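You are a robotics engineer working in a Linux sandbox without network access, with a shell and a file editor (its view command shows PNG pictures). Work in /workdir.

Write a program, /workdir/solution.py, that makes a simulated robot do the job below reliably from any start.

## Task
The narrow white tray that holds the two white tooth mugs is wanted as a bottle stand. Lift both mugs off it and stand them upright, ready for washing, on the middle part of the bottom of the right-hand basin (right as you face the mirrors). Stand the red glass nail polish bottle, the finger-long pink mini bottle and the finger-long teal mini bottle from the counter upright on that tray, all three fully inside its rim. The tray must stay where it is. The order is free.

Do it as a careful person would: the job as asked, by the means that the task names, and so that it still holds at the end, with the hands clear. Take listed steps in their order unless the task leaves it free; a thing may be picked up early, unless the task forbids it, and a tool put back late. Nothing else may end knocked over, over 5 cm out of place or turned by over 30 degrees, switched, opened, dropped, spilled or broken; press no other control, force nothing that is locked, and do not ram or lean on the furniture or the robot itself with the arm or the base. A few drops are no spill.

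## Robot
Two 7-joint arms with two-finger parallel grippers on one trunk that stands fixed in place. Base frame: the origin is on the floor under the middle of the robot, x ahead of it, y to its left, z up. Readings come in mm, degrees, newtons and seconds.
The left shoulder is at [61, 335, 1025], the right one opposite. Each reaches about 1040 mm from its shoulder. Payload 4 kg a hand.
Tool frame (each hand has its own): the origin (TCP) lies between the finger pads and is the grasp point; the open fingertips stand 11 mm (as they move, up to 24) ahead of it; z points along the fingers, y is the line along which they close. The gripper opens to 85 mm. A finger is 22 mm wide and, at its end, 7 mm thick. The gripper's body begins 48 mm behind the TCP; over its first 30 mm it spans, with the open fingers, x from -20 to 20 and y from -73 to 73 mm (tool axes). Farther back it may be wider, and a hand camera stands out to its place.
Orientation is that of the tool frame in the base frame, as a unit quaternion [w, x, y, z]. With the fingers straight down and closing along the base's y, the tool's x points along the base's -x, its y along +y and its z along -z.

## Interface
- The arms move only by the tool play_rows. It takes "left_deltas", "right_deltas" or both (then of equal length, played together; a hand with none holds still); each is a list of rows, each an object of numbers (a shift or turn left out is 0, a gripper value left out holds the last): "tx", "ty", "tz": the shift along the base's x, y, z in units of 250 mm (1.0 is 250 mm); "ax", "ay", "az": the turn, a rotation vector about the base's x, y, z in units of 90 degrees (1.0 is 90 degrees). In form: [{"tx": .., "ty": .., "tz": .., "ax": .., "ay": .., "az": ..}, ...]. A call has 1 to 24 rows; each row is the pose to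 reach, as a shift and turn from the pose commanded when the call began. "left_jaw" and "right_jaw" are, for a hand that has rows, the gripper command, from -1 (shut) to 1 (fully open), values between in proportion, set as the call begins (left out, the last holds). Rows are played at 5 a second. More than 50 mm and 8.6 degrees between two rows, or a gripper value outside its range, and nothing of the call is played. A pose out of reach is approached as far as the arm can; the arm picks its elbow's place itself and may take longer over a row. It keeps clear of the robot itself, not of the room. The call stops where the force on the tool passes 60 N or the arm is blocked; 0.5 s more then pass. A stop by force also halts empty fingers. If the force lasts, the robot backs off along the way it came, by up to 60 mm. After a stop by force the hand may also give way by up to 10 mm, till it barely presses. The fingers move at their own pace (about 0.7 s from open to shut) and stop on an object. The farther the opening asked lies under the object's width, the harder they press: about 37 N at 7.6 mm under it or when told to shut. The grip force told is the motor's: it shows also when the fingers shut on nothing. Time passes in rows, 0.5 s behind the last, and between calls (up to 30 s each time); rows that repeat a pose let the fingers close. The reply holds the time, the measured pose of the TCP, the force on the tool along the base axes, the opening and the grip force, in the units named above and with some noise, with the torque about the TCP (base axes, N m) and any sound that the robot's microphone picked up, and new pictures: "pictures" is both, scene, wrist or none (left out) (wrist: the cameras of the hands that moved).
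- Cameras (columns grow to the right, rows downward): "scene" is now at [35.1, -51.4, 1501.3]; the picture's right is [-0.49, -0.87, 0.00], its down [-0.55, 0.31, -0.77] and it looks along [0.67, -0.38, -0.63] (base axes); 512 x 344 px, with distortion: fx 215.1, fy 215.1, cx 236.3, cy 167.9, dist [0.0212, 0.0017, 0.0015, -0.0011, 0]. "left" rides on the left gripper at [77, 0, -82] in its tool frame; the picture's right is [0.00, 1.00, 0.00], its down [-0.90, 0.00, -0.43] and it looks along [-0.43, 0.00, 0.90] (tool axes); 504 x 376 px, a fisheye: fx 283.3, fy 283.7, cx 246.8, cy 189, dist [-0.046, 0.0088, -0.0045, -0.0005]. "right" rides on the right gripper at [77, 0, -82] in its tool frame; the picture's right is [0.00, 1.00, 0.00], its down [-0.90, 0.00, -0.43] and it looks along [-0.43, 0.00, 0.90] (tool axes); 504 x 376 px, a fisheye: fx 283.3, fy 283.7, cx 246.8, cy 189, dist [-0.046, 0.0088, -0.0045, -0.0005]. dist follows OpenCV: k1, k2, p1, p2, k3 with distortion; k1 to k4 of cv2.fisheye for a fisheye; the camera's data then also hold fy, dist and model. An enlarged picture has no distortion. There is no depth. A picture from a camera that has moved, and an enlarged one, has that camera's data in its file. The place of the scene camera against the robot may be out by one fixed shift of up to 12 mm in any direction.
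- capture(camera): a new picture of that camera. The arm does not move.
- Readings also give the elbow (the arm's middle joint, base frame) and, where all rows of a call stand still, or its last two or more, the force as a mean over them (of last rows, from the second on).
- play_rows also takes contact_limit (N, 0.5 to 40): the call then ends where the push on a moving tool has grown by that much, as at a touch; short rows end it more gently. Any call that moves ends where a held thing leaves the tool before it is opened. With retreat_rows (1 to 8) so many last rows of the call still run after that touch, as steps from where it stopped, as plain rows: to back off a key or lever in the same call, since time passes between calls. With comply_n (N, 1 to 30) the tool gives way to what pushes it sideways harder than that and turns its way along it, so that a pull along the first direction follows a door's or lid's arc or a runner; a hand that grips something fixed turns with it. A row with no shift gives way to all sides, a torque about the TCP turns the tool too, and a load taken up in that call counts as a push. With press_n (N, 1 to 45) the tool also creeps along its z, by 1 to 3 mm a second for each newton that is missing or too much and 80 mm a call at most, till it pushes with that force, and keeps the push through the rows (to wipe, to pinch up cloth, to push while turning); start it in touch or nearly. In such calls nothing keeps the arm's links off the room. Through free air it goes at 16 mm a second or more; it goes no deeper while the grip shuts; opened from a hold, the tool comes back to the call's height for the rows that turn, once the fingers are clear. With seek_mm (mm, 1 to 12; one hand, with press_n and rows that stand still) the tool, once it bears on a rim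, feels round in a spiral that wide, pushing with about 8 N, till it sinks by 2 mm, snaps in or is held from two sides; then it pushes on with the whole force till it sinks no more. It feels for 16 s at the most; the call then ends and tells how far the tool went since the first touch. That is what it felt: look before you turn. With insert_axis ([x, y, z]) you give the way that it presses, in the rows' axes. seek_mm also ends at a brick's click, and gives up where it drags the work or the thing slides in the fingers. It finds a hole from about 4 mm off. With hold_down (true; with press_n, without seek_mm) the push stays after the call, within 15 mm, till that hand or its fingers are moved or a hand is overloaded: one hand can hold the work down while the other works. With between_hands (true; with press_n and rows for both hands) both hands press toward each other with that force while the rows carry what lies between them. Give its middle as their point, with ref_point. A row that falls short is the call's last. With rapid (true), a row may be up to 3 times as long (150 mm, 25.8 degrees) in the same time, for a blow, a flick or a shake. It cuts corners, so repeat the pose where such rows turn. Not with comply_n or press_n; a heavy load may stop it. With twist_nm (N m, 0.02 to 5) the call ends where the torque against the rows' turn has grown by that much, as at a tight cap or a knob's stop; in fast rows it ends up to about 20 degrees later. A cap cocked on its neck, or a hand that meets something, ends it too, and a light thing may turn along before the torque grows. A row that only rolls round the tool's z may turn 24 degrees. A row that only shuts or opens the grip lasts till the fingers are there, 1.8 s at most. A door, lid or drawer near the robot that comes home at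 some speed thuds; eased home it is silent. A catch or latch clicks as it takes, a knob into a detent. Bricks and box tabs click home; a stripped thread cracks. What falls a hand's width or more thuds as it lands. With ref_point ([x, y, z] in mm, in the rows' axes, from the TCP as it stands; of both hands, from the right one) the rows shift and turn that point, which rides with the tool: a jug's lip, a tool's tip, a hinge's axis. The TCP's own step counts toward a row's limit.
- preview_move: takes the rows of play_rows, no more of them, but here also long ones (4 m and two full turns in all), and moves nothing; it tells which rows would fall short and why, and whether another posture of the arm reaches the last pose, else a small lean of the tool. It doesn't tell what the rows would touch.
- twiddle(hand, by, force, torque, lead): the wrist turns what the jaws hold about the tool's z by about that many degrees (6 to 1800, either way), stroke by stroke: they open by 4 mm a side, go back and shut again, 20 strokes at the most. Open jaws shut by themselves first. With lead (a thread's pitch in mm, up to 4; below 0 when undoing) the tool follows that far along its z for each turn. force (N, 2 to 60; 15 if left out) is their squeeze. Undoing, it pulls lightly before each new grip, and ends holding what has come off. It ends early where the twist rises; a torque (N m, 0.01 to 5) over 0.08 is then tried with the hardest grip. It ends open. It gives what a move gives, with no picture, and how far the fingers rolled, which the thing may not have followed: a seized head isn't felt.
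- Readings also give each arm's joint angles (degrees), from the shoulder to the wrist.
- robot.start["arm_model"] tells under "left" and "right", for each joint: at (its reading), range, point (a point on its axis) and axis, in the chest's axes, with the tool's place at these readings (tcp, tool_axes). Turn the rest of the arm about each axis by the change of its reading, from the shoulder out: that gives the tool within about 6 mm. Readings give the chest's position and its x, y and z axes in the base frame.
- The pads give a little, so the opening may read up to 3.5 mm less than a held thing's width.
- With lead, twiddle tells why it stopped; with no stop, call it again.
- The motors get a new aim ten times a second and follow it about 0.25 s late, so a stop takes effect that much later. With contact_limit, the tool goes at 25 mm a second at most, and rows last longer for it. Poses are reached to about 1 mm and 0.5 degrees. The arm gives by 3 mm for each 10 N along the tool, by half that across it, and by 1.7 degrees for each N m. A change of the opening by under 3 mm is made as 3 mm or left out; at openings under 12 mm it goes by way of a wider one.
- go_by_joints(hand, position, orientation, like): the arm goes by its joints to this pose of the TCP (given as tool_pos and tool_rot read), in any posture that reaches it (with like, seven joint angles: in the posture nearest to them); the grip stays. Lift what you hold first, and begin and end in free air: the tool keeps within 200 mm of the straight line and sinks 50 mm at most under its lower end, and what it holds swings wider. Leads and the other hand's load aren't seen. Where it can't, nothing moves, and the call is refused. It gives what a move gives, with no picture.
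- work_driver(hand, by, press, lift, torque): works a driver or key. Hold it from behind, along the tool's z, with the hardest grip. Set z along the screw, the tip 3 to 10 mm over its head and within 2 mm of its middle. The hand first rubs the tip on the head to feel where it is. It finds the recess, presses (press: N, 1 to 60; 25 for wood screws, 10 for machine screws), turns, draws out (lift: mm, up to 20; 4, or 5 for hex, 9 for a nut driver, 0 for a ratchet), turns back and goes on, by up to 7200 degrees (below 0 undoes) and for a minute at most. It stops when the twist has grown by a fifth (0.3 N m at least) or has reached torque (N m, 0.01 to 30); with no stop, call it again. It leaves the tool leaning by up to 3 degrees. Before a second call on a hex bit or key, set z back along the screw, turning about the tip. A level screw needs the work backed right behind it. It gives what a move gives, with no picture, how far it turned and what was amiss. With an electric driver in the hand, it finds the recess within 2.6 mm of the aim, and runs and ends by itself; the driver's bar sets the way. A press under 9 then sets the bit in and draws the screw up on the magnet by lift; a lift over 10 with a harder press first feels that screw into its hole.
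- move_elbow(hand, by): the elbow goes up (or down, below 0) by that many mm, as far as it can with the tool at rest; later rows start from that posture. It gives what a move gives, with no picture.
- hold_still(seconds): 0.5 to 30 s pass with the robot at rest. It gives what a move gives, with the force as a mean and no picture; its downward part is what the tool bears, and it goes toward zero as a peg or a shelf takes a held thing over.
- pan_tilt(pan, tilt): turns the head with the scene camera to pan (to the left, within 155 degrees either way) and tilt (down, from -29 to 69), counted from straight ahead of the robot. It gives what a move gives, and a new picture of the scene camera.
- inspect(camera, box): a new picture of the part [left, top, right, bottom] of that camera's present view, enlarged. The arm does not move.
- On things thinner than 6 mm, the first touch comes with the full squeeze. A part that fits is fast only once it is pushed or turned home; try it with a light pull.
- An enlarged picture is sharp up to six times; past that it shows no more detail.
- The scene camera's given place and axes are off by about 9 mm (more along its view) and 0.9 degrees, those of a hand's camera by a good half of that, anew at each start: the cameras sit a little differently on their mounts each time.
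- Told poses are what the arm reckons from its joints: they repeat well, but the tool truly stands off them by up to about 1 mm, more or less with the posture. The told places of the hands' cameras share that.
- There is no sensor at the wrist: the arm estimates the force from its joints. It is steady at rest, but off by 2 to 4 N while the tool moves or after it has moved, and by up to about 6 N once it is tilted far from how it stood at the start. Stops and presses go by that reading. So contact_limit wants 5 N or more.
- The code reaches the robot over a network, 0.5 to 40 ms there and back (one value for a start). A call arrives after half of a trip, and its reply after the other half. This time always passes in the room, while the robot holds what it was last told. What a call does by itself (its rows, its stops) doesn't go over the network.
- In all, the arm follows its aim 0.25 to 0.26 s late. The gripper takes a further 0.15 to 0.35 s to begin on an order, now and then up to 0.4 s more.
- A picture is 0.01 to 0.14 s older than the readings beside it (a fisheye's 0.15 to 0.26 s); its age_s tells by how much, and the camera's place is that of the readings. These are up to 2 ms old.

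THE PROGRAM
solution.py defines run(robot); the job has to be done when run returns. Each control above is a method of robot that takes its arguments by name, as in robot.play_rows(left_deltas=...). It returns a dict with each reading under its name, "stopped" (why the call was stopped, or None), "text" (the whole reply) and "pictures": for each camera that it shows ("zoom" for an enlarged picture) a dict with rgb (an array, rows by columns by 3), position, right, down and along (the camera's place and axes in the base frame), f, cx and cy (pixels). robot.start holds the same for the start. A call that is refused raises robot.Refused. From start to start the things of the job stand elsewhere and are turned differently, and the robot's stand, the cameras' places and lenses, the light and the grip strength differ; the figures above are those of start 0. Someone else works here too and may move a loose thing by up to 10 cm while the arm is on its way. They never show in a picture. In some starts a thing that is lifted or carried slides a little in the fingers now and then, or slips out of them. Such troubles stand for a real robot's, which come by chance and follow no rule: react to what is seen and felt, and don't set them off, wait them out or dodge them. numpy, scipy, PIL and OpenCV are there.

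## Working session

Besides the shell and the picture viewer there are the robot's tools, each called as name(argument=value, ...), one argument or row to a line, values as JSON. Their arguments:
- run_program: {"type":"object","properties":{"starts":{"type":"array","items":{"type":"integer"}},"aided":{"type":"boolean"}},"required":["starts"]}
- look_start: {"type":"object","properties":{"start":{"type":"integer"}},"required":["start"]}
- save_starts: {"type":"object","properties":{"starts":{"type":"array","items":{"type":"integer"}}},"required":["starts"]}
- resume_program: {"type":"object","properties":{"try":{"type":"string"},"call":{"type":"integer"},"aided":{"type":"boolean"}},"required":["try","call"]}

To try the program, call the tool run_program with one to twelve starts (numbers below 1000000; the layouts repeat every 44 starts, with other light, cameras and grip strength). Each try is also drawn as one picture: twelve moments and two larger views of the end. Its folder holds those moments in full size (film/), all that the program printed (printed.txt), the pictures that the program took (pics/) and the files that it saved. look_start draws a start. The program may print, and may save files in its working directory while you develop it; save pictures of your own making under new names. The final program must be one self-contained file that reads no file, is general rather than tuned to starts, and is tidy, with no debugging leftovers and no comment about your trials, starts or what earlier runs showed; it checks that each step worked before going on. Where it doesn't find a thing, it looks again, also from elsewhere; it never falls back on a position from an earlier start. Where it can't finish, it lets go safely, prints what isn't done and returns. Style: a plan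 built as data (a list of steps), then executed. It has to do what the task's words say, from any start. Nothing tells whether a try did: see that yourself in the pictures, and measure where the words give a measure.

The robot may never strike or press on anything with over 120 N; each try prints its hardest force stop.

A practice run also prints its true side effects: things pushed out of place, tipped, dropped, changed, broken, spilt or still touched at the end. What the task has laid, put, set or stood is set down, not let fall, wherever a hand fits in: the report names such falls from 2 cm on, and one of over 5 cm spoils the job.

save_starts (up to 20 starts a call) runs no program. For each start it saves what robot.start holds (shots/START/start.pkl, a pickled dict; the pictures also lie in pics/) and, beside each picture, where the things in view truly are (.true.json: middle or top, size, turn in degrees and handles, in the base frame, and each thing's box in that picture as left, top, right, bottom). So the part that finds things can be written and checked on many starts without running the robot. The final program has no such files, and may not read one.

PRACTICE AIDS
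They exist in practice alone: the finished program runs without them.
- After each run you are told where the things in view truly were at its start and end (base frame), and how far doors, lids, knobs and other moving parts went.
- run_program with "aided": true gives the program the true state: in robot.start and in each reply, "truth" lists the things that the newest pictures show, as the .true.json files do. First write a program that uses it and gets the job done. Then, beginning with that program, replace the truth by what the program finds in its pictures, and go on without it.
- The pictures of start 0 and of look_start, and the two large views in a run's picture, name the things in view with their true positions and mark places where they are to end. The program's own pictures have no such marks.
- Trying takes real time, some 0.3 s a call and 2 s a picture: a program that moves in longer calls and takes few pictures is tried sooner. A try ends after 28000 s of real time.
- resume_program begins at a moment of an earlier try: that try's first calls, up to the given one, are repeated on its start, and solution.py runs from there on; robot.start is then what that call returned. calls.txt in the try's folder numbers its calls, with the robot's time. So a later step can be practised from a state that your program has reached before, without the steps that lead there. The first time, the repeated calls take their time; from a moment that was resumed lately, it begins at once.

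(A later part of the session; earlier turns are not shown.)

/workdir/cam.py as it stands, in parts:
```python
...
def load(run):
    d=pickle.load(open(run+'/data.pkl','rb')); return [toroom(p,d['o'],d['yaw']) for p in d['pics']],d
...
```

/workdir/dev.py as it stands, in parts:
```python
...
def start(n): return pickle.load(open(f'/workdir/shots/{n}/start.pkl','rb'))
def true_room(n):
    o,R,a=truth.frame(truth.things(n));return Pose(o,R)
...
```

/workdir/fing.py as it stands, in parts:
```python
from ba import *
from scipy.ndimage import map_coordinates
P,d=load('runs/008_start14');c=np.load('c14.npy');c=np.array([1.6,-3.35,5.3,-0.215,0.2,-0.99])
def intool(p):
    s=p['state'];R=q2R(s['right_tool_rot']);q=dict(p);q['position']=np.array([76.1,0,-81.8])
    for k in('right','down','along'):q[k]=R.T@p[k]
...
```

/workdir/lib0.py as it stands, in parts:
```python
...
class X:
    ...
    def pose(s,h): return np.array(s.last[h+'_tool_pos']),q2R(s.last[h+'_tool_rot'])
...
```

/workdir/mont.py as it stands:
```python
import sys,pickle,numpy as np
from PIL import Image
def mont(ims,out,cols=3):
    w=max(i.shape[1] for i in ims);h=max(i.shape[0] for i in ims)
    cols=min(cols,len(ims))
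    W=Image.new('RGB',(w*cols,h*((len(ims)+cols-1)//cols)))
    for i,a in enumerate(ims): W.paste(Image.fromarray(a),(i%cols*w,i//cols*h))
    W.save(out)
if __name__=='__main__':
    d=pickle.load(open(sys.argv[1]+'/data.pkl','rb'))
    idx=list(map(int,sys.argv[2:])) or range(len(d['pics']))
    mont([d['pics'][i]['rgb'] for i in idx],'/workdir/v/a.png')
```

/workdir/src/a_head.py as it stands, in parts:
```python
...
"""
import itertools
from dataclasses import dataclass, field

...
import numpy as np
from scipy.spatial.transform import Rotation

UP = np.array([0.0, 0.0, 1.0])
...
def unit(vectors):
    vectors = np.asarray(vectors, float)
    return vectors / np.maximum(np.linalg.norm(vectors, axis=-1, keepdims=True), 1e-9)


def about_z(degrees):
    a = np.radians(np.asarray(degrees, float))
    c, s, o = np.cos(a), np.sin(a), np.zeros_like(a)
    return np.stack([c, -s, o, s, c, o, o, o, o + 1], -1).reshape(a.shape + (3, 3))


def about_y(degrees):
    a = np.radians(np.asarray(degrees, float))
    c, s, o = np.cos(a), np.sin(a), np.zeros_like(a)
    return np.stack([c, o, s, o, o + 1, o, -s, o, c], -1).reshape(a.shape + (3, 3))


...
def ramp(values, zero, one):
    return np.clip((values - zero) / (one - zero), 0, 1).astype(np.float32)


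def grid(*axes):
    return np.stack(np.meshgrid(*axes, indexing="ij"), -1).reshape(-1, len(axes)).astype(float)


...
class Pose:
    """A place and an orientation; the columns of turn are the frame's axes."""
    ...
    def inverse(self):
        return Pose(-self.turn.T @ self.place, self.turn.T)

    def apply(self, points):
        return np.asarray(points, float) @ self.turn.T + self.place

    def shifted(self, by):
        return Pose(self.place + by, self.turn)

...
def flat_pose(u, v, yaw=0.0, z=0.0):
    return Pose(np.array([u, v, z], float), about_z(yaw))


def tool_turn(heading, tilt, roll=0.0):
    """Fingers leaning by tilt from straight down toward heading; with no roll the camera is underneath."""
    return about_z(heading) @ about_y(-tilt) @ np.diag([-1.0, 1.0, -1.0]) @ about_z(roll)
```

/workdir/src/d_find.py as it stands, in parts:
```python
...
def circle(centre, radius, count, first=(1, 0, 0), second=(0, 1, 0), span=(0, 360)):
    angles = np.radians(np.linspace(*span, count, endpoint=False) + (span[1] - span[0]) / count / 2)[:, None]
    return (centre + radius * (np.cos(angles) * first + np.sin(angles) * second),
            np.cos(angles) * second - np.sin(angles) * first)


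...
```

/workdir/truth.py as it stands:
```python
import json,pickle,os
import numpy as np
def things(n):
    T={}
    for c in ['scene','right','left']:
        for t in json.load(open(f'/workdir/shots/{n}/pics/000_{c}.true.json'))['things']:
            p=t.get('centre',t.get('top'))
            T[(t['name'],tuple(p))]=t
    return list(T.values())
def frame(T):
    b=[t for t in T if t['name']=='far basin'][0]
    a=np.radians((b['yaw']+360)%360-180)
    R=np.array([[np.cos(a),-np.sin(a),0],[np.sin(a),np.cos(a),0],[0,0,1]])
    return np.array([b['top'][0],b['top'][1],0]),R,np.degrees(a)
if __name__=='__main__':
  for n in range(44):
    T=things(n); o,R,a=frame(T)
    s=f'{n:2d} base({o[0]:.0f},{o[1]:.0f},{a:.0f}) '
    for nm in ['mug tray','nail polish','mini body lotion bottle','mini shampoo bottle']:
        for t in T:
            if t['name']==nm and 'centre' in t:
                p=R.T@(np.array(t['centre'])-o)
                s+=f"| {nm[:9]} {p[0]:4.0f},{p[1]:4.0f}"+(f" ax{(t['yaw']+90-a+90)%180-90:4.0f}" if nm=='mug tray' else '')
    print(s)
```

View /workdir/start0/pics/000_scene.png

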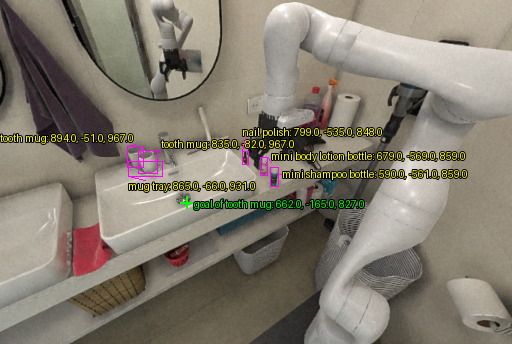

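```bash
cd /workdir && cat > src/e_space.py <<'E'
# ---------------------------------------------------------------- room to move in

FURNITURE_BOXES = (
    ((COUNTER_FRONT_U, -1200, 0), (400, 1200, COUNTER_Z)),
    ((WALL_U, -1200, 0), (400, 1200, 2500)),
    ((-1500, -1300, 0), (400, -1100, 2500)),
    ((-1500, 1020, 0), (400, 1200, 2500)),
    ((BASIN_FRONT_U, OTHER_BASIN_V - BASIN_HALF_V, 0), (400, 1200, LEDGE_Z)),
    ((100, OTHER_BASIN_V - 160, 0), (400, 1200, 1100)),
    ((-105, BASIN_HALF_V, 0), (400, 1200, 860)),           # a rag between the basins
    ((COUNTER_FRONT_U, -1200, 0), (400, -635, 905)),       # a hair dryer and other clutter
    ((170, -1200, 0), (400, -680, 1100)),
)
FURNITURE_RODS = (
    ((195, -5, 900), (195, -5, 1045), 26),                 # the tap with its spout and lever
    ((170, -5, 1006), (105, -5, 1002), 12), ((105, -5, 1002), (80, -5, 980), 12),
    ((175, -5, 1052), (132, -5, 1048), 12),
    ((200, -100, 935), (235, -335, 935), 14),              # a squeegee on the ledge
    ((220, -215, 940), (283, -225, 1105), 16),
    ((248, -596, 825), (248, -660, 825), 25),              # the dryer's plug
)
HOLLOW_PROFILES = (                                        # outward direction, then (distance, z) from foot to rim
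    ((-1, 0), ((0, BOTTOM_Z), (72, BOTTOM_Z), (92, 860), (100, LEDGE_Z))),
    ((1, 0), ((100, BOTTOM_Z), (122, 860), (LEDGE_FRONT_U, LEDGE_Z))),
    *(((0, side), ((160, BOTTOM_Z), (211, 857), (278, LEDGE_Z))) for side in (-1, 1)),
)
TOWEL_HOOK = np.array([270.0, 268.0, 1490.0])
TOWEL_HEM = np.array([[280, 158, 1116], [226, 171, 996], [158, 222, 1068], [190, 298, 1062],
                      [277, 315, 982], [283, 366, 1102]], float)
TOWEL_WAIST = np.array([[280, 190, 1240], [225, 195, 1240], [165, 235, 1240], [149, 307, 1239],
                        [240, 325, 1240], [283, 340, 1240]], float)


def to_box(points, low, high):
    outside = np.maximum(np.float32(low) - points, points - np.float32(high))
    return np.sqrt(np.square(np.maximum(outside, 0)).sum(-1)) + np.minimum(outside.max(-1), 0)


def to_rod(points, start, end, radius):
    offset, along = points - np.float32(start), np.float32(end) - np.float32(start)
    offset = offset - np.clip(offset @ along / (along @ along), 0, 1)[..., None] * along
    return np.sqrt(np.square(offset).sum(-1)) - radius


def to_cylinder(points, low, high, radius):
    radial = np.hypot(points[..., 0], points[..., 1]) - radius
    axial = np.maximum(low - points[..., 2], points[..., 2] - high)
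    return np.hypot(np.maximum(radial, 0), np.maximum(axial, 0)) + np.minimum(np.maximum(radial, axial), 0)


def hollow_walls():
    """The planes that bound the basin's hollow, as inward normals and offsets."""
    normals, offsets = [], []
    for outward, profile in HOLLOW_PROFILES:
        for (near, low), (far, high) in zip(profile, profile[1:]):
            normals.append(unit(np.r_[np.multiply(outward, low - high), far - near]))
            offsets.append(normals[-1] @ np.r_[np.multiply(outward, near), low])
    return np.float32(normals), np.float32(offsets)


def to_furniture(points):
    normals, offsets = hollow_walls()
    block = to_box(points, (BASIN_FRONT_U, -BASIN_HALF_V, 0), (BASIN_BACK_U, BASIN_HALF_V, LEDGE_Z))
    parts = [np.maximum(block, (points @ normals.T - offsets).min(-1)),
             to_cylinder(points - np.float32(PLUG), -40, 4, 33)]
    parts += [to_box(points, *box) for box in FURNITURE_BOXES] + [to_rod(points, *rod) for rod in FURNITURE_RODS]
    for v in MIRROR_VS:
        beside = np.hypot(points[..., 1] - v, np.maximum(MIRROR_ROUND_Z - points[..., 2], 0)) - MIRROR_RADIUS
        parts.append(np.maximum(beside, MIRROR_U - points[..., 0]))
    return np.min(parts, 0)


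def towel_sheet():
    """Points all over the towel that hangs between the mirrors."""
    hem, waist = (np.concatenate([np.linspace(a, b, 16) for a, b in zip(ring, ring[1:])])
                  for ring in (TOWEL_HEM, TOWEL_WAIST))
    return np.concatenate([np.linspace(hem, waist, 24), np.linspace(waist, TOWEL_HOOK, 12)]).reshape(-1, 3)


class DistanceField:
    """A distance function, tabulated inside a box."""

    def __init__(self, exact, low, high, step):
        self.exact, self.low, self.step = exact, np.float32(low), step
        axes = [np.arange(a, b, step) for a, b in zip(low, high)]
        self.table = np.stack([exact(np.float32(grid([u], *axes[1:]))) for u in axes[0]]).reshape([len(a) for a in axes])

    def __call__(self, points):
        cells = (points - self.low) / self.step
        values = map_coordinates(self.table, np.moveaxis(cells, -1, 0), order=1, cval=np.nan)
        beyond = np.isnan(values)
        if beyond.any():
            values[beyond] = self.exact(points[beyond])
        return values


@functools.cache
def furniture_field():
    return DistanceField(to_furniture, (-500, -800, 790), (310, 560, 1460), 7.0)


@functools.cache
def towel_field():
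    sheet = cKDTree(towel_sheet())
    near = DistanceField(lambda points: np.minimum(sheet.query(points, distance_upper_bound=100)[0], 100),
                         (50, 60, 890), (310, 470, 1560), 7.0)
    near.exact = lambda points: 100.0
    return near


def finger_tip(width):
    """How far the fingertips stand ahead of the grasp point."""
    return np.sqrt(57.5 ** 2 - (width / 2 - 5.5) ** 2) - 33


def finger_balls(width):
    """Balls (x, y, z, radius; tool frame) that fill both fingers at this opening."""
    half, tip = width / 2, finger_tip(width)
    balls = [(x, half + 3.5, tip - back, 3.5) for x in (-7.5, 0, 7.5) for back in (3.5, 11, 19)]
    balls += [(x, half + 6.5, tip - back, 6.5) for x in (-4.5, 4.5) for back in (22, 32)]
    balls += [(x, half + 8, tip - 44.5, 7) for x in (-12, 0, 12)]
    balls += [(x, y, z, 9) for x in (-5, 5) for y, z in np.linspace((half + 25.7, tip - 51), (30 + 0.4 * width, -85), 3)]
    balls += [(x, half / 2 + 10, tip / 2 - 60, 7) for x in (-12, 12)]
    return np.float32(balls + [(x, -y, z, radius) for x, y, z, radius in balls])


BODY_BALLS = np.float32(
    [(x, y, -62, 14) for x in (-6, 6) for y in (-16, 16)]
    + [(0, y, -100, 34) for y in (-10, 10)] + [(0, 0, z, 42) for z in (-130, -160)]
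    + [(0, 0, z, 48) for z in (-195, -230, -270, -309)]
    + [(-42, y, z, 14) for y in (-10, 10) for z in (-74, -95)]
    + [(x, y, z, 15) for x in (70, 86) for y in (-12, 12) for z in (-77, -92)] + [(50, 0, -105, 20)]
    + [(60, y, -165, 24) for y in (-25, 0, 25)])


def hand_balls(*widths):
    return np.concatenate([finger_balls(width) for width in widths] + [BODY_BALLS])


def thing_balls(shape, pose):
    """Balls that line a thing's surface."""
    balls = []
    for low, high, radius in shape.solids:
        size = min(radius, 8.0)
        for height in np.linspace(low + size, high - size, max(2, round((high - low) / 18))):
            ring = circle(UP * height, radius - size, max(1, round((radius - size) / 2)))[0]
            balls.append(np.c_[pose.apply(ring), np.full(len(ring), size)])
    return np.float32(np.concatenate(balls))


def carried(balls, places, turns):
    """The balls' middles under each of many poses."""
    return balls[:, :3] @ np.swapaxes(np.float32(turns), -1, -2) + np.float32(places)[..., None, :]


def to_thing(points, shape, pose):
    local = (points - np.float32(pose.place)) @ np.float32(pose.turn)
    return np.min([to_cylinder(local, *solid) for solid in shape.solids], 0)


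@dataclass
class Scene:
    """What is known of the loose things."""
    things: dict = field(default_factory=dict)
    tray: Pose = None

    def moved(self, name, pose=None):
        """A copy with that thing at another pose, or taken away."""
        things = {other: place for other, place in self.things.items() if other != name}
        return Scene(things if pose is None else {**things, name: pose}, self.tray)

    def clearance(self, points, radii):
        """The least gap between each set of balls and anything hard."""
        gaps = [furniture_field()(points)] + [to_thing(points, SHAPES[name], pose) for name, pose in self.things.items()]
        if self.tray is not None:
            local = (points - np.float32(self.tray.place)) @ np.float32(self.tray.turn)
            corner = np.array([TRAY_HALF_LENGTH, TRAY_HALF_WIDTH, TRAY_RIM_Z - TRAY_FLOOR_Z])
            gaps.append(to_box(local, -corner, corner))
        return (np.min(gaps, 0) - radii).min(-1)

    def risk(self, balls, places, turns):
        """What it costs to have these balls at each pose: little in free air, more in the towel, most near hard things."""
        points = carried(balls, places, turns)
        gap, cloth = self.clearance(points, balls[:, 3]), (towel_field()(points) - balls[:, 3]).min(-1)
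        return np.where(gap > 1.0, 12 * np.exp(-np.maximum(gap, 0) / 7), np.inf) + np.square(np.maximum(15 - cloth, 0) / 14)


E
cat > src/f_joints.py <<'E'
# ---------------------------------------------------------------- postures and routes

UPPER_ARM, FOREARM, WRIST_TO_TOOL = 420.8, 314.4, 309.4
JOINT_LOW = np.array([-175, -126, -175, 2, -175, -117, -175])
JOINT_HIGH = np.array([175, 126, 175, 145, 175, 117, 175])
JOINT_SIGNS = {"left": np.array([-1, 1, 1, 1, 1, 1, 1]), "right": np.array([1, 1, -1, 1, -1, 1, -1])}
JOINT_WEIGHTS = np.array([1, 1, 1, 1, 0.6, 0.6, 0.4]) / 70
TOOL_FLIP = np.diag([-1.0, -1.0, 1.0])
ELBOW_SWINGS = np.arange(-20.0, 81.0, 10.0)                # outward from straight up, about the line to the wrist


def azimuth(vectors):
    return np.degrees(np.arctan2(vectors[..., 1], vectors[..., 0]))


def polar(vectors):
    return np.degrees(np.arccos(np.clip(vectors[..., 2], -1, 1)))


class Linkage:
    """One arm's geometry, with shoulder and wrist taken as ball joints."""

    def __init__(self, side, chest):
        self.side, self.outward, self.chest = side, 1 if side == "left" else -1, chest
        self.mount = chest @ flat_pose(60, 330 * self.outward)

    def postures(self, places, turns, swings=ELBOW_SWINGS):
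        """Joint angles for each tool pose, one set per elbow swing and branch, and the strain of each."""
        turns = self.mount.turn.T @ turns
        wrist = (places - self.mount.place) @ self.mount.turn - WRIST_TO_TOOL * turns[..., 2]
        span, axis = np.linalg.norm(wrist, axis=-1, keepdims=True), unit(wrist)
        along = np.minimum((UPPER_ARM ** 2 - FOREARM ** 2 + span ** 2) / (2 * span), UPPER_ARM - 0.01)
        up = unit(UP - axis[:, 2:] * axis) * np.sqrt(UPPER_ARM ** 2 - along ** 2)
        swing = np.radians(swings)[:, None]
        elbow = (along * axis)[:, None] + np.cos(swing) * up[:, None] + np.sin(swing) * self.outward * np.cross(up, axis)[:, None]
        sets = []
        for shoulder_side in (1, -1):
            q1, q2 = azimuth(shoulder_side * elbow), shoulder_side * polar(elbow / UPPER_ARM)
            upper = about_z(q1) @ about_y(q2)
            forearm = np.einsum("...ji,...j->...i", upper, unit(wrist[:, None] - elbow))
            q3, q4 = azimuth(forearm), polar(forearm)
            rest = np.swapaxes(upper @ about_z(q3) @ about_y(q4), -1, -2) @ (turns @ TOOL_FLIP)[:, None]
            for bend in (1, -1):
                q5, q6, q7 = azimuth(bend * rest[..., 2]), bend * polar(rest[..., 2]), azimuth(bend * rest[..., 2, :] * [-1, 1, 1])
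                sets.append(np.stack([q1, q2, q3, q4, q5, q6, q7], -1) * JOINT_SIGNS[self.side])
        angles = np.concatenate(sets, 1)
        margin = np.minimum(angles - JOINT_LOW, JOINT_HIGH - angles)
        strain = (3 * np.square(ramp(margin, 22, 0)).sum(-1) + 3 * np.square(ramp(angles[..., 3], 35, 10))
                  + 2 * np.square(ramp(np.abs(angles[..., [1, 5]]), 20, 0)).sum(-1)
                  + np.tile(np.square((swings - 30) / 70), 4))
        trunk = np.tile(self.trunk_gap(self.mount.apply(elbow), self.mount.apply(wrist)[:, None]), 4)
        return angles, np.where((margin.min(-1) > 4) & (angles[..., 3] > 12) & (trunk > 0), strain, np.inf)

    def frames(self, angles):
        """Elbow, wrist, tool place and tool turn for each set of joint angles."""
        q = (angles * JOINT_SIGNS[self.side]).T
        turn = self.mount.turn @ about_z(q[0]) @ about_y(q[1])
        elbow = self.mount.place + UPPER_ARM * turn[..., 2]
        turn = turn @ about_z(q[2]) @ about_y(q[3])
        wrist = elbow + FOREARM * turn[..., 2]
        turn = turn @ about_z(q[4]) @ about_y(q[5]) @ about_z(q[6]) @ TOOL_FLIP
        return elbow, wrist, wrist + WRIST_TO_TOOL * turn[..., 2], turn

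    def trunk_gap(self, *points):
        ends = self.chest.apply([[0, 0, -400], [30, 0, 480]])
        return functools.reduce(np.minimum, [to_rod(some, *ends, 160) for some in points])

    def links(self, angles):
        """The arm as rods."""
        joints = [self.mount.place, *(part[0] for part in self.frames(np.array([angles]))[:3])]
        return list(zip(joints, joints[1:], (55, 55, 85)))


@dataclass
class Stop:
    """A tool pose with a posture that reaches it."""
    pose: Pose
    angles: np.ndarray
    strain: float = 0.0


def stops_at(linkage, poses, swings=ELBOW_SWINGS, most_strain=6.0):
    places, turns = np.array([pose.place for pose in poses]), np.array([pose.turn for pose in poses])
    angles, strain = linkage.postures(places, turns, swings)
    return [Stop(poses[i], angles[i, k], strain[i, k]) for i, k in np.argwhere(strain < most_strain)]


class Router:
    """Finds a chain of moves by the joints through free air."""

    def __init__(self, linkage, scene, balls, other_links, load=None):
        self.linkage, self.scene, self.balls, self.other_links, self.load = linkage, scene, balls, other_links, load

    def gaps(self, elbows, wrists, places, turns):
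        points = carried(self.balls, places, turns)
        arm = np.float32(np.swapaxes(np.linspace(elbows, wrists, 6), 0, 1))
        points, radii = np.concatenate([points, arm], 1), np.r_[self.balls[:, 3], [55] * 6]
        others = np.min([to_rod(points, *link) for link in self.other_links] + [towel_field()(points)], 0)
        return np.minimum(self.scene.clearance(points, radii), (others - radii).min(-1))

    def leg_cost(self, start, end):
        """What a leg costs beyond its length; infinite where it isn't free."""
        parts = np.linspace(0, 1, int(np.clip(np.abs(end.angles - start.angles).max() / 3, 6, 45)))[:, None]
        elbows, wrists, places, turns = self.linkage.frames(start.angles + parts * (end.angles - start.angles))
        places = places + (1 - parts) * (start.pose.place - places[0])
        stray = to_rod(places, places[0], places[-1] + 0.01, 0).max()
        sink = min(places[0, 2], places[-1, 2]) - places[:, 2].min()
        if stray > 150 or sink > 30 or self.linkage.trunk_gap(elbows, wrists, places).min() < -20:
            return np.inf
        gaps = self.gaps(elbows, wrists, places, turns)
        gone = np.r_[0, np.cumsum(np.linalg.norm(np.diff(places, axis=0), axis=1))]
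        wanted = np.minimum(28, np.minimum(gaps[0] - 1 + 0.1 * gone, gaps[-1] - 1 + 0.1 * (gone[-1] - gone)))
        if (gaps < wanted).any():
            return np.inf
        cost = stray / 100
        if self.load is not None:
            lean = polar(turns @ self.load.turn[:, 2])
            cost += (lean.max() - max(lean[0], lean[-1])) / 20 + 3 * ramp(places[:, 0], -40, -140).mean()
            cost += 2 * ramp(places[:, 2], 1060, 1260).mean()
        return cost

    def hubs(self, ends):
        """Stops in open air: above the ends of the route and along the front of the basin."""
        poses = [pose.shifted(by) for pose in ends for by in ([0, 0, 90], [-90, 0, 30], [-90, 0, 120])]
        places = grid([-150, -30], [-450, -300, -150, 0, 150], [1050, 1150])
        turns = [about_z(spin) @ pose.turn for pose in ends for spin in (-90, -45, 0, 45, 90)]
        poses += [Pose(place, turn) for place in places for turn in turns]
        stops = stops_at(self.linkage, poses, np.array([0.0, 30.0, 60.0]))
        if not stops:
            return []
        gaps = self.gaps(*self.linkage.frames(np.array([stop.angles for stop in stops])))
        return [stop for stop, gap in zip(stops, gaps) if gap > 32]

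    def route(self, start, goals):
        """The stops on the cheapest way to any of the goals, or None."""
        nodes = [start] + goals + self.hubs([start.pose, goals[0].pose])
        scaled = np.array([node.angles for node in nodes]) * JOINT_WEIGHTS
        entry = np.array([node.strain * (1.0 if i <= len(goals) else 0.2) for i, node in enumerate(nodes)]) + 0.7
        ends = slice(1, 1 + len(goals))
        ahead = (cdist(scaled, scaled[ends]) + entry[ends]).min(1)
        ahead[ends] = 0
        queue, before = [(0.0, True, 0.0, 0, 0)], {}
        for _ in range(6000):
            if not queue:
                break
            _, checked, cost, node, parent = heapq.heappop(queue)
            if node in before:
                continue
            if not checked:
                cost += self.leg_cost(nodes[parent], nodes[node])
                if np.isfinite(cost):
                    heapq.heappush(queue, (cost + 1.6 * ahead[node], True, cost, node, parent))
                continue
            before[node] = parent
            if 1 <= node <= len(goals):
                chain = [node]
                while before[chain[0]]:
                    chain.insert(0, before[chain[0]])
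                return [nodes[i] for i in chain]
            costs = cost + np.linalg.norm(scaled - scaled[node], axis=1) + entry
            for i in np.argsort(costs + 1.6 * ahead)[:300]:
                heapq.heappush(queue, (costs[i] + 1.6 * ahead[i], False, costs[i], i, node))
        return None


E
cat > src/g_visit.py <<'E'
# ---------------------------------------------------------------- how to take and leave a thing

FULL_OPENING = 85.0
HEADINGS = np.arange(-180.0, 180.0, 10.0)
GRIP_TILTS = (0, 15, -15, 30, -30, 38, -38, 46, -46, 54, -54, 62)
OUT = np.array([-1.0, 0.0, 0.0])


def upright(pose):
    return pose.turn[2, 2] > 0.97


def grips_for(shape, pose):
    """Ways to hold a thing, as its pose in the tool frame; a thin one that lies is held by the fingertips."""
    if upright(pose):
        return [Pose(UP * shape.grip_height, tool_turn(0, tilt)).inverse() for tilt in GRIP_TILTS]
    height = shape.solids[0][1] * 0.62
    return [Pose(UP * height + np.sign(tilt) * OUT * depth, tool_turn(0, tilt)).inverse()
            for tilt in (46, -46, 54, -54, 62, -62) for depth in (0, 8, 12, 15)]


def gripped_width(shape, held):
    """A thing's width where the pads meet it."""
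    height = held.inverse().place[2]
    return shape.grip_width if height > shape.solids[0][1] or shape is MUG else 2 * shape.radius


def empty_ways(tool):
    """Paths (shifts from the grasp) by which open fingers may leave a thing."""
    back = -tool.turn[:, 2]
    firsts = [65 * unit(back + lean) for lean in (0, 2 * back * [1, 1, 0], 1.2 * UP)]
    return [np.array([first, first + then]) for first in firsts for then in (first, 90 * OUT + 20 * UP, 80 * UP)]


def loaded_ways(tool):
    """Paths by which a held thing may leave its place."""
    back = -tool.turn[:, 2]
    ways = [(22 * UP, then) for then in (130 * unit(back + 2 * back * [1, 1, 0]), 120 * back, 130 * OUT + 35 * UP,
                                         130 * unit(OUT + back * [1, 1, 0]) + 35 * UP, 110 * UP)]
    return [np.array([first, first + then]) for first, then in ways + [(95 * UP, 90 * OUT + 10 * UP)]]


def along_way(way):
    return np.concatenate([np.linspace(0 * way[0], way[0], 5)[1:], np.linspace(way[0], way[1], 8)[1:]])


@dataclass
class Visit:
    """The tool's pose at a thing's place, with the paths and postures for coming and going."""
    cost: float
    side: str = None
    held: Pose = None
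    tool: Pose = None
    empty_way: np.ndarray = None
    loaded_way: np.ndarray = None
    entries: list = None


class Site:
    """All the ways in which a hand may take a thing from one pose, or leave it there."""

    def __init__(self, linkages, scene, name, pose, grips, taking):
        self.linkages, self.scene, self.shape = linkages, scene.moved(name), SHAPES[name]
        self.pose, self.grips, self.taking, self.visits = pose, grips, taking, {}
        self.tools = [[pose @ flat_pose(0, 0, heading) @ held.inverse() for heading in HEADINGS] for held in grips]
        places, turns = (np.array([[getattr(tool, part) for tool in row] for row in self.tools]) for part in ("place", "turn"))
        width = gripped_width(self.shape, grips[0])
        self.shut, self.open = hand_balls(width), hand_balls(width + self.shape.play)
        self.risk = self.scene.risk(hand_balls(width, width + self.shape.play), places, turns)
        self.risk += np.square(polar(-turns[..., 2]) / 70) + 0.5 * ramp(-turns[..., 0, 2], 0, 0.5)
        self.bounds = {}
        for side, linkage in linkages.items():
            span = np.linalg.norm(places - WRIST_TO_TOOL * turns[..., 2] - linkage.mount.place, axis=-1)
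            self.bounds[side] = np.where(span < UPPER_ARM + FOREARM - 5, self.risk + 2 * ramp(span, 700, 735), np.inf)

    def best_way(self, tool, ways, balls, spare=None):
        shifts = np.array([along_way(way) for way in ways])
        risk = self.scene.risk(balls, tool.place + shifts, tool.turn)
        costs = 0.5 * risk.mean(1) + 0.3 * risk.max(1) + 2 * risk[:, -1] + 0.02 * np.arange(len(ways))
        if spare is not None:
            gaps = (to_thing(carried(balls, tool.place + shifts, tool.turn), self.shape, spare) - balls[:, 3]).min(-1)
            costs += np.where(gaps.min(1) > 0, ramp(gaps[:, -1], 35, 10), np.inf)
        return ways[costs.argmin()], costs.min()

    def visit(self, side, grip, heading):
        tool, held = self.tools[grip][heading], self.grips[grip]
        if not np.isfinite(self.linkages[side].postures(tool.place[None], tool.turn[None])[1]).any():
            return Visit(np.inf)
        empty, empty_cost = self.best_way(tool, empty_ways(tool), self.open, self.pose)
        loaded, loaded_cost = self.best_way(tool, loaded_ways(tool), np.r_[self.shut, self.load_balls(held)])
        coming, going = (empty, loaded) if self.taking else (loaded, empty)
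        places = tool.place + np.r_[along_way(coming)[::-2], [0 * UP], along_way(going)[::2]]
        angles, strain = self.linkages[side].postures(places, np.broadcast_to(tool.turn, (len(places), 3, 3)))
        strain = strain.max(0) + np.square(np.abs(np.diff(angles, axis=0)).max((0, 2)) / 25)
        entries = [Stop(tool.shifted(coming[-1]), angles[0, k], strain[k]) for k in np.flatnonzero(strain < strain.min() + 3)]
        cost = self.bounds[side][grip, heading] + empty_cost + loaded_cost + strain.min()
        return Visit(cost if strain.min() < 12 else np.inf, side, held, tool, empty, loaded, entries)

    def load_balls(self, held):
        balls = thing_balls(self.shape, held)
        return balls + np.float32([*(12 * held.turn[:, 2] * upright(self.pose)), -1.5])

    def bound(self, side, grip):
        return self.bounds[side][grip].min()

    def best(self, side, grip):
        if (side, grip) not in self.visits:
            best, bounds = Visit(np.inf), self.bounds[side][grip]
            for tried, heading in enumerate(np.argsort(bounds)):
                if bounds[heading] + 0.5 + 0.15 * tried >= best.cost:
                    break
                best = min(best, self.visit(side, grip, heading), key=lambda visit: visit.cost)
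            self.visits[side, grip] = best
        return self.visits[side, grip]


def best_transfer(source, target, limit=np.inf):
    """The cheapest pair of visits with one hand and one grip, and its cost."""
    best = (limit, None, None)
    choices = itertools.product(source.linkages, range(len(source.grips)))
    for bound, side, grip in sorted((source.bound(*choice) + target.bound(*choice), *choice) for choice in choices):
        if bound + 1.5 >= best[0]:
            break
        if target.best(side, grip).cost + source.bound(side, grip) < best[0]:
            take, leave = source.best(side, grip), target.best(side, grip)
            if take.cost + leave.cost < best[0]:
                best = (take.cost + leave.cost, take, leave)
    return best


E
python - <<'E'
import re
s=open('/workdir/src/a_head.py').read()
s=s.replace("import itertools\n","import functools\nimport heapq\nimport itertools\n").replace("from scipy.spatial.transform import Rotation","from scipy.ndimage import map_coordinates\nfrom scipy.spatial import cKDTree\nfrom scipy.spatial.distance import cdist\nfrom scipy.spatial.transform import Rotation")
open('/workdir/src/a_head.py','w').write(s)
E
cat > lay.py <<'E'
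from dev import *
NAME={'nail polish':'nail polish','mini body lotion bottle':'pink mini bottle','mini shampoo bottle':'teal mini bottle'}
def layout(n):
    room=true_room(n);inv=room.inverse();sc=Scene();mugs=[]
    for t in truth.things(n):
        if 'centre' not in t: continue
        p=inv.apply(t['centre'])
        if t['name'] in NAME: sc.things[NAME[t['name']]]=flat_pose(p[0],p[1],0,COUNTER_Z)
        if t['name']=='tooth mug': mugs.append(flat_pose(p[0],p[1],0,TRAY_FLOOR_Z))
        if t['name']=='mug tray': sc.tray=flat_pose(p[0],p[1],t['yaw']+90-azimuth(room.turn[:,0]),TRAY_FLOOR_Z)
    for k,m in zip(MUGS,mugs): sc.things[k]=m
    for k,p in zip(BOTTLES,[(100,-480),(0,-420),(120,-380)]): sc.things.setdefault(k,flat_pose(*p,0,COUNTER_Z))
    chest=inv@flat_pose(0,0,0,1025)
    return sc,{s:Linkage(s,chest) for s in('left','right')}
def desc(v):
    z=v.tool.turn[:,2];x=v.tool.turn[:,0]
    return f"{v.side[0].upper()} t{polar(-z):3.0f}{'u' if x[2]<=0 else 'o'} h{azimuth(z) if polar(-z)>1 else azimuth(-x):5.0f} c{v.cost:4.1f} s{min(e.strain for e in v.entries):3.1f}"
if __name__=='__main__':
    t=time.time();furniture_field();print(time.time()-t);towel_field();print(time.time()-t)
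    for n in range(44):
        sc,L=layout(n);t=time.time();out=[]
        for spot in (flat_pose(40,-115,0,BOTTOM_Z),flat_pose(-35,-60,0,BOTTOM_Z)):
            res=[]
            for m in MUGS:
                if sc.things[m].place[2]<900: continue
                g=grips_for(MUG,sc.things[m]);res.append((*best_transfer(Site(L,sc,m,sc.things[m],g,True),Site(L,sc,m,spot,g,False)),m))
            c,a,b,m=min(res,key=lambda r:r[0]);sc=sc.moved(m,spot)
            out.append('NONE' if a is None else desc(a)+' > '+desc(b)[7:])
        print(n,f'{time.time()-t:.1f}s',' | '.join(out))
E
python lay.py
```

```text
2.3687479496002197
2.6474287509918213
0 0.6s R t 38o h  -10 c10.3 s0.2 >  h   30 c 1.0 s0.1 | R t 46u h   10 c 3.8 s0.2 >  h  110 c16.9 s0.6
1 0.9s R t 38o h  -10 c 2.3 s0.1 >  h   60 c 0.8 s0.0 | L t 54o h  -20 c 4.6 s0.2 >  h -110 c12.8 s0.0
2 0.5s R t 38o h   20 c 7.1 s0.2 >  h   30 c 1.0 s0.1 | L t 54o h    0 c 4.4 s0.2 >  h -110 c16.4 s2.7
3 0.5s R t 30o h    0 c 2.4 s0.1 >  h    0 c 0.8 s0.1 | R t 30u h   10 c 8.0 s0.9 >  h    0 c 8.2 s0.1
4 0.4s R t 54o h   60 c10.8 s0.8 >  h   50 c 2.1 s0.1 | L t 54o h  -20 c 7.6 s0.1 >  h -110 c16.3 s2.7
5 0.3s NONE | L t 54o h  -10 c 1.3 s0.2 >  h -110 c12.1 s0.0
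6 0.8s R t 38o h  -10 c 7.4 s0.1 >  h   60 c 0.8 s0.0 | L t 54o h  -10 c 4.7 s0.1 >  h -110 c12.8 s0.0
7 0.4s L t 54o h  -50 c12.4 s0.2 >  h  -50 c 2.6 s0.1 | L t 54o h  -20 c 1.3 s0.1 >  h -110 c16.3 s2.7
8 0.7s R t 30u h   40 c 4.8 s0.2 >  h  -50 c 1.3 s0.0 | L t 54o h   10 c 8.3 s0.1 >  h -110 c12.1 s0.0
9 0.9s R t 38o h  -10 c 2.5 s0.1 >  h   60 c 0.8 s0.0 | L t 54o h   10 c 4.1 s0.1 >  h -110 c12.2 s0.0
10 0.9s R t 54o h   50 c 4.5 s0.6 >  h   50 c 2.2 s0.2 | L t 54o h   30 c 8.4 s0.1 >  h -110 c12.1 s0.0
11 0.8s L t 30o h    0 c 2.3 s0.1 >  h    0 c 0.7 s0.0 | L t 38u h   20 c 3.6 s0.2 >  h -120 c 9.1 s0.0
12 0.8s R t 38o h  -20 c 2.7 s0.1 >  h   60 c 0.8 s0.0 | L t 54o h  -30 c 4.0 s0.1 >  h -110 c12.7 s0.0
13 1.1s R t 46o h   50 c20.4 s0.2 >  h   50 c 1.5 s0.5 | R t 46u h  -20 c 8.9 s0.0 >  h -120 c10.4 s0.4
14 0.6s L t 54o h  -60 c41.3 s0.2 >  h  -50 c 2.6 s0.1 | L t 54o h  -20 c 2.4 s0.1 >  h -110 c12.1 s0.0
15 0.5s NONE | R t 30o h  -30 c 4.6 s1.1 >  h  120 c 7.7 s0.2
16 1.0s L t 46o h   50 c 5.4 s0.2 >  h  -50 c 1.3 s0.1 | L t 46o h   50 c 7.4 s0.1 >  h -120 c 9.9 s0.0
17 1.2s R t 46o h   70 c 6.2 s0.1 >  h  -50 c 1.2 s0.0 | R t 46u h  -20 c 3.5 s0.0 >  h -120 c11.8 s1.8
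18 0.9s L t 38o h  -30 c 7.2 s0.2 >  h   30 c 1.0 s0.0 | L t 38u h   30 c 2.4 s0.1 >  h -120 c 9.1 s0.0
19 0.6s L t 54o h  -50 c18.7 s0.1 >  h  -50 c 2.7 s0.2 | L t 30u h  -30 c 1.3 s0.1 >  h    0 c 8.1 s0.0
20 0.8s L t 38u h  -20 c 7.0 s0.1 >  h  -50 c 1.8 s0.0 | L t 38u h   20 c 7.6 s0.1 >  h -120 c 9.1 s0.0
21 0.6s L t 38o h  -30 c 3.1 s0.1 >  h  -40 c 0.9 s0.0 | L t 38u h  -40 c 3.1 s0.4 >  h -120 c 9.7 s0.7
22 1.1s L t 46o h  -50 c 9.3 s0.1 >  h  -50 c 1.3 s0.1 | L t 46u h   20 c 4.9 s0.9 >  h -110 c13.4 s0.0
23 0.4s L t 54o h  -60 c42.1 s0.2 >  h  -50 c 2.6 s0.1 | L t 54o h  -30 c 3.6 s0.2 >  h -110 c12.1 s0.0
24 0.5s L t 46o h  -40 c 8.8 s0.2 >  h  -50 c 1.3 s0.1 | R t 46u h   10 c 2.7 s0.2 >  h  110 c16.9 s0.6
25 0.7s R t 46o h   50 c 6.9 s0.1 >  h   50 c 1.1 s0.0 | L t 54o h   30 c 8.7 s0.1 >  h -110 c12.1 s0.0
26 0.8s R t 46o h   50 c17.1 s0.5 >  h   50 c 1.2 s0.1 | L t 46u h   40 c10.2 s0.4 >  h -120 c10.3 s0.4
27 0.7s R t 38o h   30 c 2.7 s0.1 >  h   60 c 0.8 s0.0 | R t 30u h   20 c12.1 s1.8 >  h    0 c 8.2 s0.1
28 0.4s R t 54o h   50 c17.2 s0.2 >  h   50 c 2.1 s0.1 | R t 46u h   40 c10.5 s0.6 >  h  110 c18.2 s1.8
29 0.6s R t 30u h   30 c 6.7 s0.1 >  h  -50 c 1.3 s0.0 | R t 30u h   20 c 7.0 s0.3 >  h    0 c 8.2 s0.1
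30 0.5s L t 46o h  -50 c10.2 s0.2 >  h  -50 c 1.3 s0.1 | R t 46u h   30 c 4.0 s0.5 >  h  110 c16.9 s0.6
31 0.7s L t 54o h  -60 c16.5 s0.2 >  h  -50 c 2.6 s0.1 | R t 30u h   20 c 6.0 s0.3 >  h    0 c 8.2 s0.1
32 0.7s L t 54o h  -50 c39.4 s0.1 >  h   50 c 3.6 s1.6 | L t 46u h   10 c 3.3 s0.1 >  h -120 c10.0 s0.0
33 1.4s L t 46o h   60 c 5.9 s0.0 >  h   50 c 1.5 s0.5 | L t 30u h  -20 c 7.8 s0.2 >  h    0 c 8.2 s0.0
34 1.0s L t 38u h  -60 c 9.7 s0.2 >  h  -50 c 1.8 s0.0 | L t 54o h   20 c 3.9 s0.1 >  h -110 c12.1 s0.0
35 0.5s L t 54o h  -60 c 9.5 s0.1 >  h  -50 c 2.6 s0.1 | L t 54o h  -50 c 1.3 s0.1 >  h -110 c16.4 s2.7
36 0.8s L t 30u h   40 c11.5 s3.2 >  h  -50 c 1.3 s0.0 | L t 46u h   30 c 3.1 s0.1 >  h -120 c10.0 s0.0
37 0.5s L t 54o h  -60 c38.0 s0.7 >  h  -50 c 2.6 s0.1 | R t 38o h  -40 c 7.7 s1.3 >  h -120 c11.3 s2.3
38 0.8s R t 38o h    0 c 2.4 s0.1 >  h   60 c 0.8 s0.0 | L t 54o h    0 c 5.9 s0.1 >  h -110 c12.1 s0.0
39 1.1s R t 30u h   50 c11.8 s0.4 >  h  -50 c 1.3 s0.0 | L t 46u h   20 c 4.0 s0.1 >  h -110 c13.4 s0.0
40 0.3s R t 54o h   30 c 8.3 s1.4 >  h   50 c 2.1 s0.1 | NONE
41 0.9s L t 46o h  -60 c10.2 s0.1 >  h  -50 c 1.3 s0.1 | R t 30u h   30 c 6.8 s1.0 >  h    0 c 8.2 s0.1
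42 0.8s L t 54o h  -50 c 8.8 s0.2 >  h  -50 c 2.6 s0.1 | R t 30u h   20 c 5.8 s1.0 >  h    0 c 8.2 s0.1
43 1.0s L t 38u h   10 c 2.6 s0.0 >  h  -50 c 1.8 s0.0 | L t 54o h   10 c 8.9 s0.1 >  h -110 c12.1 s0.0
```

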